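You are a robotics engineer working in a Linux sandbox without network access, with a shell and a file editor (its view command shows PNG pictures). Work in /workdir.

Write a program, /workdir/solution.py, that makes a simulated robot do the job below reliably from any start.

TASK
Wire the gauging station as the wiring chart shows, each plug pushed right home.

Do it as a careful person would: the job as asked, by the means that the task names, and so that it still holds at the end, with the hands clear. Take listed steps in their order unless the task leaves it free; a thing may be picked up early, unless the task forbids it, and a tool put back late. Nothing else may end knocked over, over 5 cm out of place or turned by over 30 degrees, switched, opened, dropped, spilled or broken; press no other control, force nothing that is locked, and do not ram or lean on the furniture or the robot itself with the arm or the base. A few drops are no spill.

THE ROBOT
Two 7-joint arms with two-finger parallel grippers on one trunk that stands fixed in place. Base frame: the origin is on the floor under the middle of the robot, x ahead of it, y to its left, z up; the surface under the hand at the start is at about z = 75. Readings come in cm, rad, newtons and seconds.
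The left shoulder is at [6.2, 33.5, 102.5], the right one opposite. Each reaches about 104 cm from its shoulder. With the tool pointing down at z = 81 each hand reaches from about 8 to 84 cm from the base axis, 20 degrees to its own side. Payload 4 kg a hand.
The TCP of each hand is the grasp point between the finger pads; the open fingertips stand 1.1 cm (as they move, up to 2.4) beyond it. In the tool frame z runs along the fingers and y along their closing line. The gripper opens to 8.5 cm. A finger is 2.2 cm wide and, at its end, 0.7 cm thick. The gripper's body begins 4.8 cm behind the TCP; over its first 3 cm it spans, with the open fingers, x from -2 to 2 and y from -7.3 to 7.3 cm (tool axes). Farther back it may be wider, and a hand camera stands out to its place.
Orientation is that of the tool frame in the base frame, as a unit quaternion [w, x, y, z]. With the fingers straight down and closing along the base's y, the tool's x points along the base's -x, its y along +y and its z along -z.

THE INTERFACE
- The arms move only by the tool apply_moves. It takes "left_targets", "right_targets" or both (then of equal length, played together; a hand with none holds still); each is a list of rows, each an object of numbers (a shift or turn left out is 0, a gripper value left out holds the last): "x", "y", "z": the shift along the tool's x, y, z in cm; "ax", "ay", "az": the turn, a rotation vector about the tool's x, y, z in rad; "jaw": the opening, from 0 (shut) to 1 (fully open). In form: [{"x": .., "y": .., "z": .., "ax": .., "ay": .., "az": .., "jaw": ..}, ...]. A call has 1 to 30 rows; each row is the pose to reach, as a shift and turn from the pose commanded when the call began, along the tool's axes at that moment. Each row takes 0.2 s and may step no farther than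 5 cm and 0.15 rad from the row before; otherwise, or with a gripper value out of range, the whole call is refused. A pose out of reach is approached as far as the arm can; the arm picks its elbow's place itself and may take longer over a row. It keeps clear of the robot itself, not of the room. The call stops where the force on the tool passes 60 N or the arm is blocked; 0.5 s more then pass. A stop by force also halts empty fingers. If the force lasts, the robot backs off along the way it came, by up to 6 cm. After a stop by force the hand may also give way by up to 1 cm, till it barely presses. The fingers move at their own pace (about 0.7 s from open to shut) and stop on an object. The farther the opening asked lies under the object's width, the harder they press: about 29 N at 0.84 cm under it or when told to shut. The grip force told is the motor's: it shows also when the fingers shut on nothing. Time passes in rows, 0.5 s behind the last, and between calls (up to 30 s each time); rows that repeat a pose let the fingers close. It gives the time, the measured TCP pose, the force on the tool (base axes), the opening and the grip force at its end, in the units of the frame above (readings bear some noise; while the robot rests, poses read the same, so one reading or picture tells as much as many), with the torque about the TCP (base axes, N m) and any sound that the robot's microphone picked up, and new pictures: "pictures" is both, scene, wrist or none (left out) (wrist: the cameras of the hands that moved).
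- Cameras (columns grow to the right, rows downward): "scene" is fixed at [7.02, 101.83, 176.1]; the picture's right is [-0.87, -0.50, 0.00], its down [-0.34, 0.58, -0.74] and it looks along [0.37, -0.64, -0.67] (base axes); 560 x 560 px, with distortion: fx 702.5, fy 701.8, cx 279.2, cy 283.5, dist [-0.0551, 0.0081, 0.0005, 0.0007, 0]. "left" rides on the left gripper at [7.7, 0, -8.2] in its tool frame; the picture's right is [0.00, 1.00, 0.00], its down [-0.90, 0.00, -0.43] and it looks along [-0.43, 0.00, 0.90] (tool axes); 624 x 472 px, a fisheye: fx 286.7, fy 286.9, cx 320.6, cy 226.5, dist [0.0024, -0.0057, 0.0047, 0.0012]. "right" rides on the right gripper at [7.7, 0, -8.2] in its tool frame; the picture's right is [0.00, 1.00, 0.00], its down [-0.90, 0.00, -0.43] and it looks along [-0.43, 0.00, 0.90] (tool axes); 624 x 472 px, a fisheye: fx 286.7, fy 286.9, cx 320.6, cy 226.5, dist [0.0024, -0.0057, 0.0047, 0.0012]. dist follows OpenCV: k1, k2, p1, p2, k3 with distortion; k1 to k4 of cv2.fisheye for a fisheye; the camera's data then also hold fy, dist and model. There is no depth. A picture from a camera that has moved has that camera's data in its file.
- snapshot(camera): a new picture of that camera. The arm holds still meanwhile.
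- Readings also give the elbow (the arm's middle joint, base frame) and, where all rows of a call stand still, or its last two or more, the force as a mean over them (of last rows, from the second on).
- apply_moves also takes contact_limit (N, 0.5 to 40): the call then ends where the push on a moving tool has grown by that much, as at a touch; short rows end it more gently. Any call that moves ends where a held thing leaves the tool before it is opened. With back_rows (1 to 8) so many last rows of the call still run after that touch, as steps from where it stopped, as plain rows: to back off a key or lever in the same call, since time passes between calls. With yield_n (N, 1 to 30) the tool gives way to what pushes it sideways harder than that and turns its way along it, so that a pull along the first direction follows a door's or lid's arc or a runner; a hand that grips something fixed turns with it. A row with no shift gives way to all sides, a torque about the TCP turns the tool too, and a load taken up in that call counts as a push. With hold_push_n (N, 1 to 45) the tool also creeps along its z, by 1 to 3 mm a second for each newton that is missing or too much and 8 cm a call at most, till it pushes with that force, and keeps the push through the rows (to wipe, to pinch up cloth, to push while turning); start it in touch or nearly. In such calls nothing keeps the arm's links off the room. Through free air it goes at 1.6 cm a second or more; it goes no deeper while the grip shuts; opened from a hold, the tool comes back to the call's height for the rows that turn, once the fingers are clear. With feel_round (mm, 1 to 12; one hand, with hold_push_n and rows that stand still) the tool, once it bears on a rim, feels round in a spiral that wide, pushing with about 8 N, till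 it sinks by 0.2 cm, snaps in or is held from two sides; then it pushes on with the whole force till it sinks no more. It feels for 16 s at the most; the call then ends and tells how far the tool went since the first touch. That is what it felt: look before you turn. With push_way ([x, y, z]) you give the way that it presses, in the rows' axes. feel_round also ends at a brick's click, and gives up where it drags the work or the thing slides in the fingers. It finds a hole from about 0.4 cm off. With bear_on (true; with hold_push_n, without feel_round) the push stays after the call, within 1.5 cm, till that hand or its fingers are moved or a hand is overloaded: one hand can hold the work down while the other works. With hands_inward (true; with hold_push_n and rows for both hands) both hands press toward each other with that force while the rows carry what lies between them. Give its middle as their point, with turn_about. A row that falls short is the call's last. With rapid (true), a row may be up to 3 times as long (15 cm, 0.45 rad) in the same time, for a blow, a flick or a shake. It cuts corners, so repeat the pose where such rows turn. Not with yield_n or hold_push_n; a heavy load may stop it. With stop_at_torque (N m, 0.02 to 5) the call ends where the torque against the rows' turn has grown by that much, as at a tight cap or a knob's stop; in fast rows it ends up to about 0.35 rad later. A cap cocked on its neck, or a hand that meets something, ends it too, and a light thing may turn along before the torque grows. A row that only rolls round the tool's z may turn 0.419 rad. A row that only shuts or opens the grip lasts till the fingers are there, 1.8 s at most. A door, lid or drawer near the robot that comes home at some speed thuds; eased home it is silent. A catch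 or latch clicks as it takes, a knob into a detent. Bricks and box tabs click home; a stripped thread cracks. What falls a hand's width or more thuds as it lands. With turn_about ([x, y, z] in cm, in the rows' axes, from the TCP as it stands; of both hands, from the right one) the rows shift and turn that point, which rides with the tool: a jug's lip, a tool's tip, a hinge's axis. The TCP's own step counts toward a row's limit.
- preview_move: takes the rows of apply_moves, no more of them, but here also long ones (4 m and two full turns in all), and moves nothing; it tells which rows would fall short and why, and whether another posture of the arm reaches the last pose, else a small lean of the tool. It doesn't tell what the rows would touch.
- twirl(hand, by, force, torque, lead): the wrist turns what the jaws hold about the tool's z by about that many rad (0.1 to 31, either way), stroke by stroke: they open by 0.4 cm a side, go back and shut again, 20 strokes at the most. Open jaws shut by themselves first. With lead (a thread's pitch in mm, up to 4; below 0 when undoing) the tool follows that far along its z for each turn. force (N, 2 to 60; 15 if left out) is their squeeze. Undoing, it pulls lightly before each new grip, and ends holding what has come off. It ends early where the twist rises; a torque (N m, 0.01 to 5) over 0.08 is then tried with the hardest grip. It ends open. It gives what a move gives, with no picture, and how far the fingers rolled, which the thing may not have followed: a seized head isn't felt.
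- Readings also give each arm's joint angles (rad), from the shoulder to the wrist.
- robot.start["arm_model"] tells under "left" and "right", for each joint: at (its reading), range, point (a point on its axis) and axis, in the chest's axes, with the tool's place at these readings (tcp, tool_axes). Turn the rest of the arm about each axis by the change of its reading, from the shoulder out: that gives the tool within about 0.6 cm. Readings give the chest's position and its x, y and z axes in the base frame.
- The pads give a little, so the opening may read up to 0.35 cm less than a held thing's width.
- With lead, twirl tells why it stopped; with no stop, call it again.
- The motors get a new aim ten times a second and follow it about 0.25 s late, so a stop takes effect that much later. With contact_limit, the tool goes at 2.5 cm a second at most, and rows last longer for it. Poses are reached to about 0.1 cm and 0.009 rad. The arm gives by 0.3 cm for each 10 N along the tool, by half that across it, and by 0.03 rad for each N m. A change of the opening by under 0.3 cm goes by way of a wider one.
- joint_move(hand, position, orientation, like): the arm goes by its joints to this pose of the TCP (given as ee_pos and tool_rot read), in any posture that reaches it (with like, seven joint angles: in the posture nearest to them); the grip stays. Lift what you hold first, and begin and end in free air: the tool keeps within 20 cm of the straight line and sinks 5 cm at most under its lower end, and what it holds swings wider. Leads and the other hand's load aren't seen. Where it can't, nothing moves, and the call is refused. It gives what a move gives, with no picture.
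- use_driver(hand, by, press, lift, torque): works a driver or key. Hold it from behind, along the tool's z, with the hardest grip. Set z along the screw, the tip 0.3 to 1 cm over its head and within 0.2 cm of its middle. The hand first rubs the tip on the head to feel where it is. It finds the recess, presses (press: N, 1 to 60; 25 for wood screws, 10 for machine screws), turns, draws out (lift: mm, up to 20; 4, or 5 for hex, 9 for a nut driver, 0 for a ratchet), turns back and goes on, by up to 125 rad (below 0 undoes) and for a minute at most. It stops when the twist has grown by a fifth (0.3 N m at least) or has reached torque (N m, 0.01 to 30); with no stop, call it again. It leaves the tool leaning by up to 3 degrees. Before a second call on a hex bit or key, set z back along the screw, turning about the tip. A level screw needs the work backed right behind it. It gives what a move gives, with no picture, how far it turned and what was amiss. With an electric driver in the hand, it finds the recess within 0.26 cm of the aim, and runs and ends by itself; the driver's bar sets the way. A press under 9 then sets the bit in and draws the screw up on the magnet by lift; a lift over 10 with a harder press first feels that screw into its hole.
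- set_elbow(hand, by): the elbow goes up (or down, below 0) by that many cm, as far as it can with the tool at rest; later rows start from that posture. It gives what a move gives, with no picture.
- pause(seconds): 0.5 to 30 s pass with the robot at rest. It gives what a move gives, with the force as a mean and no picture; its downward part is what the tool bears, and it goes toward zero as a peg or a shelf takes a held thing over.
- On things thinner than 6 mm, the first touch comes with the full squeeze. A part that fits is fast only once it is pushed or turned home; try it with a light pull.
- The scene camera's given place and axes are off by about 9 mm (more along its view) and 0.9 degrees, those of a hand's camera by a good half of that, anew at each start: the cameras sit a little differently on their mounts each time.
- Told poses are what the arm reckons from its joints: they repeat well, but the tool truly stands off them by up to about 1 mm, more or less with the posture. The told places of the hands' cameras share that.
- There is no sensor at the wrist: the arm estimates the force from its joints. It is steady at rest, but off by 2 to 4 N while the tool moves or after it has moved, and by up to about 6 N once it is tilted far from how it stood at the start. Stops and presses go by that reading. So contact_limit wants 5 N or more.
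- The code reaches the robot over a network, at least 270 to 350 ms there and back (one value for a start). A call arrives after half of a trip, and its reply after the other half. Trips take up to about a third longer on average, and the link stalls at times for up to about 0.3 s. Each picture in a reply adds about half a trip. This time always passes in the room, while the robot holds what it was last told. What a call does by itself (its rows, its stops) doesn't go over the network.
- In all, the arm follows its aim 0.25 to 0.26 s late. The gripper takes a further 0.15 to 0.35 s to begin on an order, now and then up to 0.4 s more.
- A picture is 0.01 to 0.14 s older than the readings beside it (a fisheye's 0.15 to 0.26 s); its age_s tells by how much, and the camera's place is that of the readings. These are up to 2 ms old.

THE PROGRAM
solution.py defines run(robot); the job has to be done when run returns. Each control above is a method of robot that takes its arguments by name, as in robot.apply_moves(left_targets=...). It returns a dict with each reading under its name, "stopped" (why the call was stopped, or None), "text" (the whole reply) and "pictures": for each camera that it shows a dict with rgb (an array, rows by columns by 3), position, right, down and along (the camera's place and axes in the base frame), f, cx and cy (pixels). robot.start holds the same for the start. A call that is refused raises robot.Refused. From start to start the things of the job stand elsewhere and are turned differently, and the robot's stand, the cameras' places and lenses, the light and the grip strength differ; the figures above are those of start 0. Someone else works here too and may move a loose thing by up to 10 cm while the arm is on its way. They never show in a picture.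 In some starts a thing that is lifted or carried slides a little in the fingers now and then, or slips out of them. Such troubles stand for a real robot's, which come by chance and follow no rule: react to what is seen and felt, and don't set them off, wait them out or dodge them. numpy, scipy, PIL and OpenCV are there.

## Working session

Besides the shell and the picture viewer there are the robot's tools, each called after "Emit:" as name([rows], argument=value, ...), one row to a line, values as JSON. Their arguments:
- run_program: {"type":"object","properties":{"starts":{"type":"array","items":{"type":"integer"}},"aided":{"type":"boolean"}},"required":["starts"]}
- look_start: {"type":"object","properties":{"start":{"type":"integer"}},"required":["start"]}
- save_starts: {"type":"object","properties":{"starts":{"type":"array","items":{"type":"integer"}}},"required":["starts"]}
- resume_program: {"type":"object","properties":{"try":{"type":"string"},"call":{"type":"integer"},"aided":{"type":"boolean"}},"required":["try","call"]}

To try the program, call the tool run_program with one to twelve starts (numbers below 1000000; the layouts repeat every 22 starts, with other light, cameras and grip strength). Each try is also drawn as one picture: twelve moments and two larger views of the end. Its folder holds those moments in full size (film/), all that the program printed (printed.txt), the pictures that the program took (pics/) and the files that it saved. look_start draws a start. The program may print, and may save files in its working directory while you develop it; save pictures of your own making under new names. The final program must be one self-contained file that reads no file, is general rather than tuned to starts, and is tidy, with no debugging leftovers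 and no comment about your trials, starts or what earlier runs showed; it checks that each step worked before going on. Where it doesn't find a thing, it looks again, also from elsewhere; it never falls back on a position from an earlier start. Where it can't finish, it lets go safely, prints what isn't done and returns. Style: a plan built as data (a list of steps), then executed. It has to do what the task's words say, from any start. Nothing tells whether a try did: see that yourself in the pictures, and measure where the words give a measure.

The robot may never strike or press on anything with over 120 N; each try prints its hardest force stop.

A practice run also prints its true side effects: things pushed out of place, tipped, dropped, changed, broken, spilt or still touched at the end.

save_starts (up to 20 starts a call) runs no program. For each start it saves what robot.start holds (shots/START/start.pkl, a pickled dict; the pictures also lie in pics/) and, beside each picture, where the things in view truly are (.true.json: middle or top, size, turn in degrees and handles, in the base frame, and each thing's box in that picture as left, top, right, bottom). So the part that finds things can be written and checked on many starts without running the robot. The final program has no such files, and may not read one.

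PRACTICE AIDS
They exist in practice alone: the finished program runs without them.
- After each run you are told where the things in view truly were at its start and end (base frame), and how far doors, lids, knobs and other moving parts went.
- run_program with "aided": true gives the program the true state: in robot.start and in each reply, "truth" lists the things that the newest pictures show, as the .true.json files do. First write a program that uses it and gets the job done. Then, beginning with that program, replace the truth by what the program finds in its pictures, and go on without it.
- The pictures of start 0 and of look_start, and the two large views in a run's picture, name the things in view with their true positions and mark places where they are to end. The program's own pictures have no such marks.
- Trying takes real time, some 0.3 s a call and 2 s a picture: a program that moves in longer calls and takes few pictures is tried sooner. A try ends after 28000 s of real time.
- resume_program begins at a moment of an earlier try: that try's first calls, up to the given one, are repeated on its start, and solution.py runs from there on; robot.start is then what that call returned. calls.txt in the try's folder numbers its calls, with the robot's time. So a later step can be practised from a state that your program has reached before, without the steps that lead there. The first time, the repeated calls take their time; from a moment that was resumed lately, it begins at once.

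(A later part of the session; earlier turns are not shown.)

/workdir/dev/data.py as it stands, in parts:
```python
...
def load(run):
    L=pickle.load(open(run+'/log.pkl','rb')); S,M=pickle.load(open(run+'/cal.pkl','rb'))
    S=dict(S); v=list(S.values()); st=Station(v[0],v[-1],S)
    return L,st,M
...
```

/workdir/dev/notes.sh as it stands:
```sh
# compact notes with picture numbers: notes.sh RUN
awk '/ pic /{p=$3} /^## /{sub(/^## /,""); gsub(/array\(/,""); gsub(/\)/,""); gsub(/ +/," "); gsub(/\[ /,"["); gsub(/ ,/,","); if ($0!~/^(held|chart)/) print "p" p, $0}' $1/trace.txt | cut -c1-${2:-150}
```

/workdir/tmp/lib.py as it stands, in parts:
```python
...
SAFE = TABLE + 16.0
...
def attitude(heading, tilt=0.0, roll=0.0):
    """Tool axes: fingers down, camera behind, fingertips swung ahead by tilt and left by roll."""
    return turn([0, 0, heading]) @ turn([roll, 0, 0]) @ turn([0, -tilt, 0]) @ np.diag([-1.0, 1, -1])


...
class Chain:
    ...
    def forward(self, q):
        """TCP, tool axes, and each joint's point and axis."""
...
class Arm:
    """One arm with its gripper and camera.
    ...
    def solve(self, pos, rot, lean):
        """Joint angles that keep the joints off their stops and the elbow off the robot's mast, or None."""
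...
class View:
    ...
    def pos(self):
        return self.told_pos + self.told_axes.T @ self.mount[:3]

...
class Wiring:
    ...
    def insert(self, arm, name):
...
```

```bash
cd /workdir && for s in 0 1 2 11; do echo == $s; sh dev/notes.sh runs/013_start$s 130 | grep -v -E 'cover|closed' | head -70; done
```

```text
== 0
p15 yellow ['probe B', 'unit 4'] [([20.4, 2.7], 1.5, 0.76, ([75.3, 2.5], -1.5, 0.81]
p16 hover ([0.05, -0.15, 0. ], -0.06, 0.96
p16 tow [72.13 30. 40.16] 0.2
p17 insert unit 4 True [0.37 0.07 0.12]
p18 yellow ['probe B'] [([49.4, 16.7], 0.5, 0.84]
p19 hover ([0.45, 0.2, 0. ], 0.02, 0.95
p20 insert probe B True [0.48 0.01 -0.14]
p22 black ['unit start', 'start sensor'] [([-5.2, 5.4], 1.5, 0.95, ([49.8, 6.4], -1.6, 0.94]
p23 hover ([0.1, 0.3, 0. ], 0.04, 0.85
p23 tow [-5.74 30. 37.44] 0.2
p23 lay down [41. 23. 0.7] -0.0
p25 black ['unit start', 'start sensor'] [([19.1, 8.0], -0.8, 0.92, ([41.5, 23.3], -0.2, 0.72]
p26 hover ([0.25, 0., 0. ], 0.02, 0.84
p27 insert unit start True [0.44 -0.02 0.11]
p29 black ['start sensor'] [([42.1, 23.4], -0.5, 0.72]
p30 hover ([0.35, -0.1, 0. ], 0.07, 0.85
p31 insert start sensor False [-0.16 -0.02 0.22]
p33 blue ['probe D', 'unit 3'] [([16.0, 17.3], 1.5, 0.86, ([70.6, 15.8], -1.5, 0.86]
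p34 hover ([0., -0.2, 0. ], 0.0, 0.97
p35 insert unit 3 True [0.37 0.06 0.12]
p36 blue ['probe D'] [([18.4, 16.5], 1.5, 0.74]
p37 hover ([-0.05, 0.1, 0. ], -0.02, 0.97
p38 insert probe D True [0.29 0.04 0.13]
p40 red ['probe A', 'unit 2'] [([0.7, 17.4], 1.5, 0.94, ([55.6, 18.3], -1.6, 0.93]
p41 hover ([-0.05, -0.3, 0. ], 0.0, 0.97
p42 insert unit 2 True [0.31 0.05 0.09]
p44 red ['probe A'] [([3.6, 18.6], 1.7, 0.93]
p45 hover ([0., 0.25, 0. ], -0.01, 0.97
p46 insert probe A True [0.32 -0.03 0.13]
p48 green ['probe C', 'unit 1'] [([-10.7, 21.1], 1.4, 0.93, ([43.0, 33.1], -1.8, 0.87]
p49 hover ([-0.1, -0.55, 0. ], 0.04, 0.97
p50 insert unit 1 True [0.44 0.01 0.13]
p51 green ['probe C'] [([-7.7, 21.8], 1.4, 0.94]
p52 hover ([0.1, 0.25, 0. ], 0.0, 0.97
p53 insert probe C True [0.38 -0.01 0.19]
p55 white ['unit lamp', 'signal lamp'] [([12.3, 23.7], 1.4, 0.83, ([67.3, 26.2], -1.6, 0.9]
p56 hover ([0.05, 0.4, 0. ], 0.02, 0.84
p57 insert unit lamp True [0.51 0.04 0.1 ]
p59 white ['signal lamp'] [([64.5, 26.1], -1.6, 0.89]
p60 hover ([-0.05, -0.35, 0. ], 0.0, 0.94
p61 insert signal lamp True [0.46 0.03 0.04]
p64 NOT DONE: []
== 1
p15 yellow ['probe B', 'unit 4'] [([14.3, 7.0], 1.5, 0.83, ([69.2, 10.7], -1.6, 0.85]
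p16 hover ([-0.05, -0.25, 0. ], -0.04, 0.97
p17 insert unit 4 True [0.22 -0.03 0.11]
p19 yellow ['probe B'] [([17.2, 6.0], 1.4, 0.8]
p19 rake 6.0 0.0
p20 yellow ['probe B'] [([16.6, 10.4], 1.6, 0.81]
p21 hover ([-0.05, 0.4, 0. ], 0.0, 0.96
p22 insert probe B True [0.32 -0.06 0.05]
p24 black ['unit start', 'start sensor'] [([-6.2, 16.7], 1.6, 0.95, ([48.8, 12.1], -1.5, 0.95]
p25 hover ([-0.05, 0.3, 0. ], 0.0, 0.89
p26 insert unit start True [0.3 0.04 0.09]
p27 black ['start sensor'] [([45.7, 12.9], -1.5, 0.94]
p28 hover ([-0.15, 0., 0. ], -0.04, 0.87
p29 insert start sensor True [0.33 0. 0.11]
p34 blue ['probe D', 'unit 3'] [([11.7, 15.6], 1.5, 0.74, ([66.8, 17.2], -1.6, 0.89]
p35 hover ([0., -0.2, 0. ], 0.0, 0.96
p36 insert unit 3 True [0.22 -0.03 0.07]
p42 blue ['probe D'] [([15.5, 15.6], 1.6, 0.66]
p43 hover ([-0.15, 0.1, 0. ], 0.02, 0.82
p44 hover ([-0.05, 0.15, 0. ], 0.02, 0.95
p44 combed 0.0
p45 insert probe D True [0.33 -0.01 0.01]
p47 red ['probe A', 'unit 2'] [([-2.5, 22.6], 1.6, 0.96, ([52.6, 21.9], -1.6, 0.92]
p48 hover ([0., -0.4, 0. ], 0.02, 0.97
p49 insert unit 2 True [0.29 -0.04 0.09]
p51 red ['probe A'] [([0.4, 23.1], 1.7, 0.95]
p52 hover ([-0.1, 0.35, 0. ], 0.0, 0.96
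p53 insert probe A True [0.37 -0.06 0.03]
p55 white ['unit lamp', 'signal lamp'] [([6.2, 24.7], 1.6, 0.85, ([61.3, 23.3], -1.6, 0.83]
p56 hover ([-0.1, 0.4, 0. ], 0.02, 0.71
p57 insert unit lamp True [0.35 0.03 0.09]
p59 white ['signal lamp'] [([58.4, 23.2], -1.5, 0.89]
p60 hover ([0., -0.4, 0. ], 0.0, 0.95
p61 insert signal lamp True [0.35 -0.01 0.1 ]
p63 green ['probe C', 'unit 1'] [([11.1, 33.9], 1.7, 0.95, ([65.8, 27.4], -1.5, 0.96]
p64 hover ([0.05, -0.25, 0. ], 0.02, 0.98
p65 insert unit 1 True [0.26 -0.07 0.06]
p67 green ['probe C'] [([13.9, 33.7], 1.4, 0.94]
p68 hover ([-0.05, 0.45, 0. ], -0.02, 0.96
p69 insert probe C True [0.29 -0.1 0.05]
p73 NOT DONE: []
== 2
p15 black ['unit start', 'start sensor'] [([-4.9, 8.4], 1.6, 0.97, ([49.1, 4.2], -1.7, 0.93]
p16 hover ([0.1, 0.3, 0. ], 0.0, 0.89
p16 tow [-4.48 30. 38.83] 0.2
p17 insert unit start True [0.32 -0.05 0.06]
p18 black ['start sensor'] [([22.6, 19.1], -1.3, 0.9]
p19 hover ([0.25, -0.15, 0. ], 0.0, 0.78
p20 insert start sensor True [0.32 -0.07 -0.4 ]
p21 blue ['probe D', 'unit 3'] [([48.0, 17.3], -1.3, 0.85, ([60.8, 5.5], -1.4, 0.88]
p22 hover ([0.1, -0.65, 0. ], -0.04, 0.83
p23 hover None
p23 the blue plug is not where it can be taken
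p24 blue ['probe D', 'unit 3'] [([53.4, 17.1], -1.3, 0.91, ([61.0, 3.4], -1.7, 0.78]
p25 hover ([0.25, -0.6, 0. ], 0.0, 0.93
p26 hover None
p26 the blue plug is not where it can be taken
p29 blue ['probe D', 'unit 3'] [([57.9, 16.4], -1.3, 0.86, ([61.5, 2.4], -1.6, 0.82]
p30 hover None
p30 the blue plug is not where it can be taken
p31 yellow ['probe B', 'unit 4'] [([23.1, 11.7], 1.3, 0.73, ([60.5, 4.8], 0.8, 0.81]
p32 hover ([-0.1, -0.1, 0. ], 0.02, 0.96
p32 tow [23.89 30. 55.32] 0.6
p33 insert probe B True [0.4 -0.02 0.07]
p34 yellow ['unit 4'] [([29.0, 23.3], -0.7, 0.73]
p35 hover ([0.4, 0.1, 0. ], 0.09, 0.74
p36 insert unit 4 False [-0.05 -0.34 0.41]
p36 insert unit 4 False [-0.06 0.53 0.83]
p36 insert unit 4 False [-0.04 0.52 0.14]
p36 the yellow plug did not go into unit 4
p36 lay down [35. 11. 0.7] 0.0
p37 yellow ['unit 4'] [([35.2, 10.7], 0.2, 0.72]
p38 hover ([0.4, 0.1, 0. ], 0.06, 0.96
p39 insert unit 4 True [0.37 -0.09 0.01]
p40 white ['unit lamp', 'signal lamp'] [([17.8, 24.6], 1.7, 0.86, ([72.6, 14.2], -1.4, 0.96]
p41 hover None
p41 the white plug is not where it can be taken
p42 white ['unit lamp', 'signal lamp'] [([17.8, 24.6], 1.7, 0.83, ([72.5, 14.2], -1.4, 0.96]
p43 hover ([-0.05, -0.25, 0. ], -0.04, 0.89
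p44 insert signal lamp True [0.2 -0.13 0.12]
p45 white ['unit lamp'] [([20.6, 24.3], 1.7, 0.88]
p46 hover None
p46 the white plug is not where it can be taken
p47 white ['unit lamp'] [([20.6, 24.3], 1.7, 0.84]
p48 hover None
p48 the white plug is not where it can be taken
p50 red ['probe A', 'unit 2'] [([-2.5, 24.5], 1.7, 0.95, ([52.5, 21.6], -1.5, 0.91]
p51 hover ([0.05, -0.35, 0. ], -0.02, 0.96
p52 insert unit 2 True [0.23 -0.07 0.02]
p54 red ['probe A'] [([0.4, 24.3], 1.7, 0.95]
p55 hover ([0.1, 0.25, 0. ], -0.02, 0.97
p56 insert probe A True [0.48 -0.04 0.09]
p58 green ['probe C', 'unit 1'] [([8.6, 32.6], 1.7, 0.93, ([63.5, 29.4], -1.5, 0.96]
p59 hover ([-0.05, 0.4, 0. ], 0.0, 0.96
p60 insert probe C True [0.49 -0.05 0.11]
p61 green ['unit 1'] [([50.4, 29.2], -1.7, 0.92]
p62 hover ([0.1, -0.3, 0. ], 0.02, 0.97
p63 insert unit 1 True [0.32 -0.11 0.18]
p66 blue ['probe D', 'unit 3'] [([31.7, 22.0], -2.2, 0.88, ([61.5, 2.4], -1.6, 0.76]
p67 hover ([-0.15, -0.2, 0. ], -0.02, 0.96
p67 tow [31.33 30. 58.02] 0.9
p67 the left arm finds no way to [32. -6. 133.]
p67 lay down [32. 29. 0.7] 0.0
p68 blue ['probe D', 'unit 3'] [([31.0, 11.6], -0.0, 0.86, ([33.5, 29.8], 0.6, 0.83]
p69 hover ([0.3, 0.1, 0. ], 0.02, 0.96
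p70 insert probe D True [0.39 -0.01 -0.16]
p71 blue ['unit 3'] [([35.6, 28.6], -0.4, 0.85]
p72 hover ([0.35, -0.1, 0. ], 0.02, 0.95
p73 insert unit 3 True [0.31 -0.06 0.09]
p74 white ['unit lamp'] [([21.3, 24.5], 1.5, 0.84]
p75 hover ([0.05, 0.6, 0. ], 0.02, 0.8
p76 insert unit lamp True [0.58 -0.07 -0.01]
== 11
p15 black ['unit start', 'start sensor'] [([-0.2, 5.0], 1.5, 0.97, ([54.8, 5.2], -1.6, 0.9]
p15 rake 5.2 0.0
p17 black ['unit start', 'start sensor'] [([-0.1, 5.0], 1.5, 0.97, ([54.7, 9.7], -1.6, 0.87]
p18 hover ([0.05, -0.4, 0. ], -0.02, 0.77
p18 tow [54.38 10. 45.31] 0.2
p19 insert start sensor True [0.37 -0.05 -0.03]
p20 black ['unit start'] [([30.0, 8.2], 1.2, 0.75]
p21 hover ([0., 0.2, 0. ], -0.06, 0.85
p22 insert unit start False [-0.42 -0.05 0.66]
p22 insert unit start False [-0.34 0.06 0.8 ]
p22 insert unit start False [-0.8 0.68 -0.44]
p22 the black plug did not go into unit start
p22 lay down [39.5 14. 0.7] -0.0
p23 black ['unit start'] [([39.3, 14.4], -0.2, 0.88]
p24 hover ([0.35, 0.05, 0. ], 0.0, 0.86
p25 insert unit start True [0.29 -0.03 0.09]
p27 yellow ['probe B', 'unit 4'] [([15.8, 9.9], 1.6, 0.82, ([70.0, 6.1], -1.2, 0.85]
p28 hover ([0.05, -0.15, 0. ], -0.02, 0.93
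p29 insert unit 4 True [0.23 -0. 0.13]
p30 yellow ['probe B'] [([21.9, 11.6], 1.7, 0.73]
p31 hover ([0., 0.2, 0. ], 0.0, 0.97
p32 insert probe B True [0.32 -0.05 0.12]
p34 white ['unit lamp', 'signal lamp'] [([17.8, 25.4], 1.6, 0.82, ([71.9, 16.9], -1.4, 0.9]
p35 hover ([0.15, 0.4, 0. ], -0.04, 0.64
p36 insert unit lamp True [0.43 -0.09 0.18]
p38 white ['signal lamp'] [([69.5, 18.0], -1.4, 0.75]
p39 hover ([-0.15, -0.2, 0. ], -0.04, 0.81
p40 insert signal lamp True [0.27 -0.03 0.11]
p42 blue ['probe D', 'unit 3'] [([6.3, 18.5], 1.6, 0.88, ([61.3, 17.7], -1.6, 0.89]
p43 hover ([0., -0.3, 0. ], 0.0, 0.97
p44 insert unit 3 True [0.29 -0.02 0.08]
p46 blue ['probe D'] [([11.1, 18.3], 1.6, 0.86]
p47 hover ([0., 0.3, 0. ], 0.0, 0.97
p48 insert probe D True [0.31 -0.04 0.13]
p50 red ['probe A', 'unit 2'] [([0.4, 22.4], 1.6, 0.95, ([55.5, 22.3], -1.6, 0.94]
p51 hover ([-0.1, -0.4, 0. ], 0.0, 0.98
p52 insert unit 2 True [0.3 -0.01 0.13]
p54 red ['probe A'] [([4.0, 22.5], 1.5, 0.95]
p55 hover ([0., 0.25, 0. ], 0.0, 0.97
p56 insert probe A True [0.34 -0.08 0.13]
p58 green ['probe C', 'unit 1'] [([4.1, 30.4], 1.6, 0.96, ([59.1, 31.7], -1.6, 0.95]
p59 hover ([-0.05, -0.4, 0. ], 0.02, 0.98
p60 insert unit 1 True [0.31 -0. 0.07]
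p62 green ['probe C'] [([6.9, 30.7], 1.3, 0.95]
p63 hover ([0.05, 0.2, 0. ], -0.03, 0.97
p64 insert probe C True [0.28 -0.02 0.19]
p68 NOT DONE: []
```

```bash
cd /workdir && cat tmp/t21.py; python - <<'E'
import pickle,numpy as np
s=pickle.load(open('shots/0/start.pkl','rb'))
for h in ('left','right'): print(np.round(s['arm_model'][h]['range'],2).tolist())
print(np.round(s['arm_model']['right']['point'],1), s['arm_model']['right']['tcp'])
import json,glob
for f in glob.glob('shots/4/pics/*scene*.true.json'):
    for t in json.load(open(f))['things']:
        if 'lead' not in t['name'] and 'plug' not in t['name']: print({k:v for k,v in t.items() if k not in('corners',)})
E
```

```text
import sys; sys.path.insert(0,'dev')
from data import *
class Rb: start=pickle.load(open('shots/21/start.pkl','rb'))
A={h:Arm(Rb,h) for h in ('left','right')}
c=A['right'].chain; print(c.limit.T, c.points[1], np.linalg.norm(c.tcp-c.points[5]))
for q3 in (2.2,2.4,c.limit[3,1]):
    q=np.zeros(7); q[3]=q3; p=c.forward(q)[2]; print(q3,np.linalg.norm(p[5]-p[1]))
for hand,P,hd in (('right',(31.1,-36.1),-1.57),('right',(29.2,-37),-1.57),('left',(29,18.8),1.6),('left',(33,34),1.6),('left',(37,28.6),1.75)):
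  a=A[hand]
  for back in (0,1):
    pos,rot=grasp_pose(Plug('',np.r_[P,75.7],hd,1),back)
    w=pos-rot[:,2]*np.linalg.norm(c.tcp-c.points[5])
    print(hand,P,back,'dist %.1f'%np.linalg.norm(w-a.chain.points[1]),[a.chain.inverse(pos,rot,a.seed,l) for l in (0.3,1.0)],a.reaches(pos,rot))
[[-3.05, 3.05], [-2.2, 2.2], [-3.05, 3.05], [0.03, 2.53], [-3.05, 3.05], [-2.04, 2.04], [-3.05, 3.05]]
[[-3.05, 3.05], [-2.2, 2.2], [-3.05, 3.05], [0.03, 2.53], [-3.05, 3.05], [-2.04, 2.04], [-3.05, 3.05]]
[[  6.  -33.  -12.8]
 [  6.4 -33.4   0. ]
 [ 10.5 -30.5  20.4]
 [ 13.9 -26.7  40.8]
 [ 29.2 -12.6  42.8]
 [ 37.2  -5.8  43.7]
 [ 37.2  -5.8  27. ]] [37.17, -5.75, 12.79]
```

```bash
cd /workdir && python - <<'E'
import json,glob
for f in glob.glob('shots/4/pics/*.true.json')[:1]:
    d=json.load(open(f)); print(d.keys()); print([t['name'] for t in d['things']])
E
cat > tmp/cov.py <<'E'
import sys; sys.path.insert(0,'dev')
from data import *
class Rb: start=pickle.load(open('shots/21/start.pkl','rb'))
A={h:Arm(Rb,h) for h in ('left','right')}
def ok(a,P,hd,leans,roll=0,tilt=0.2):
    rot=attitude(hd,tilt,roll); pos=np.r_[P,75.4]-2.4*rot[:,2]
    for l in leans:
        q=a.solve(np.r_[pos[:2],SAFE],rot,l); q2=a.solve(pos,rot,l)
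        if q is not None and q2 is not None and a.chain.forward(q)[2][3][1]>-42 and a.chain.forward(q2)[2][3][1]>-42: return True
    return False
ys=np.arange(57,-58,-3); 
for hd in (1.57,-1.57,0):
  print('heading',hd,'   L/R/B usual; l/r extra leans; 1/2 roll; . none')
  print('    '+''.join('%-4d'%y if i%4==0 else '' for i,y in enumerate(ys)))
  for x in (66,60,54,48,42,38,35,32,29,26):
    s=''
    for y in ys:
        hs=[h for h in A if (y>=-22 if h=='left' else y<=30)]
        g=[h for h in hs if ok(A[h],(x,y),hd,(0.3,0.5,0.75,1.0))]
        if g: s+='B' if len(g)==2 else g[0][0].upper(); continue
        g=[h for h in hs if ok(A[h],(x,y),hd,(0.1,-0.2,-0.5))]
        if g: s+=g[0][0]; continue
        s+=next((c for c,r in (('1',0.1),('1',-0.1),('2',0.2),('2',-0.2)) for h in hs if ok(A[h],(x,y),hd,(0.3,0.6,1.0,0.0),r)),'.')
    print('%3d '%x+s)
E
time python tmp/cov.py
```

```text
dict_keys(['time_s', 'things'])
['green lead', 'green plug', 'green plug', 'white lead', 'white plug', 'white plug', 'red lead', 'red plug', 'red plug', 'blue lead', 'blue plug', 'blue plug', 'black lead', 'black plug', 'black plug', 'yellow lead']
heading 1.57    L/R/B usual; l/r extra leans; 1/2 roll; . none
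    57  45  33  21  9   -3  -15 -27 -39 -51 
 66 LLLLLLLLLLLLLLLLLBRRRRRRRRRRRRRRRRRRRRR
 60 LLLLLLLLLLLLLLBBBBBBBRRRRRRRRRRRRRRRRRR
 54 LLLLLLLLLLLLBBBBBBBBBBBRRRRRRRRRRRRRRRR
 48 LLLLLLLLLLBBBBBBBBBBBBBBBRRRRRRRRRRRRRR
 42 LLLLLLLLLBBBBBBBBBBBBBBBBBRRRRRRRRRRR12
 38 LLLLLLLLLBBBBBBBBBBBBBBBBBBRRRRRRRRR122
 35 LLLLLLLLLBRRRRRRRRRRRRRRRRBRRRRrrr11122
 32 LLLLLLLllRRRRRRRRRRRRRRRRRRRRrrrrr11111
 29 LLL111111RllllRRRRRRRRRRr1111111121111R
 26 LL1122222rrrrLLLLBBBBBR112222222222RRRR
heading -1.57    L/R/B usual; l/r extra leans; 1/2 roll; . none
    57  45  33  21  9   -3  -15 -27 -39 -51 
 66 LLLLLLLLLLLLLLLLLLLLLBRRRRRRRRRRRRRRRRR
 60 LLLLLLLLLLLLLLLLLLBBBBBBBRRRRRRRRRRRRRR
 54 LLLLLLLLLLLLLLLLBBBBBBBBBBBRRRRRRRRRRRR
 48 LLLLLLLLLLLLLLBBBBBBBBBBBBBRRRRRRRRRRRR
 42 LLLLLLLLLLLLLBBBBBBBBBBBBBBRRRRRRRRRRRR
 38 LLLLLLLLLLLLBBBBBBBBBBBBBBBRRRRRRRRRRRR
 35 LLLLLLLLLLLLBBBBLLLLLLLBBBBRRRRRRRRRRRR
 32 LLLLLLLLLLLBBLLLLLLLLLLLLBBRRRRRRRRRRRR
 29 LLLLLLLL111RR1LLLLLLLLLLLLBRR11111111RR
 26 LLLLLL11222R111LLLLLLLLLLLB.2222222221R
heading 0    L/R/B usual; l/r extra leans; 1/2 roll; . none
    57  45  33  21  9   -3  -15 -27 -39 -51 
 66 LLLLLLLLLLLLLLLLBBBBBBBRRRRRRRRRRRRRRRR
 60 LLLLLLLLLLLLLLBBBBBBBBBBBRRRRRRRRRRRRRR
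 54 LLLLLLLLLLLLBBBBBBBBBBBBBBBRRRRRRRRRRRR
 48 LLLLLLLLLLLBBBBBBBBBBBBBBBBRRRRRRRRRRRR
 42 LLLLLLLLLLBBBBLLLLLLBBBBBBBRRRRRRRRRRRR
 38 LLLLLLLLLBBLLLLLLLLLLBLBBBBRR121RRRRRRR
 35 LLLLL12...21LLLLLLLLLLLLBBL......21RRRR
 32 LLLL12.....21LLLLLLLLLLLBLL.......21RRR
 29 LL112.......211LLLLLLLLLLLL........21RR
 26 LL12.........21LLLLLLLLLLLL.........21R
real	0m43.250s
user	0m42.046s
sys	0m0.086s
```

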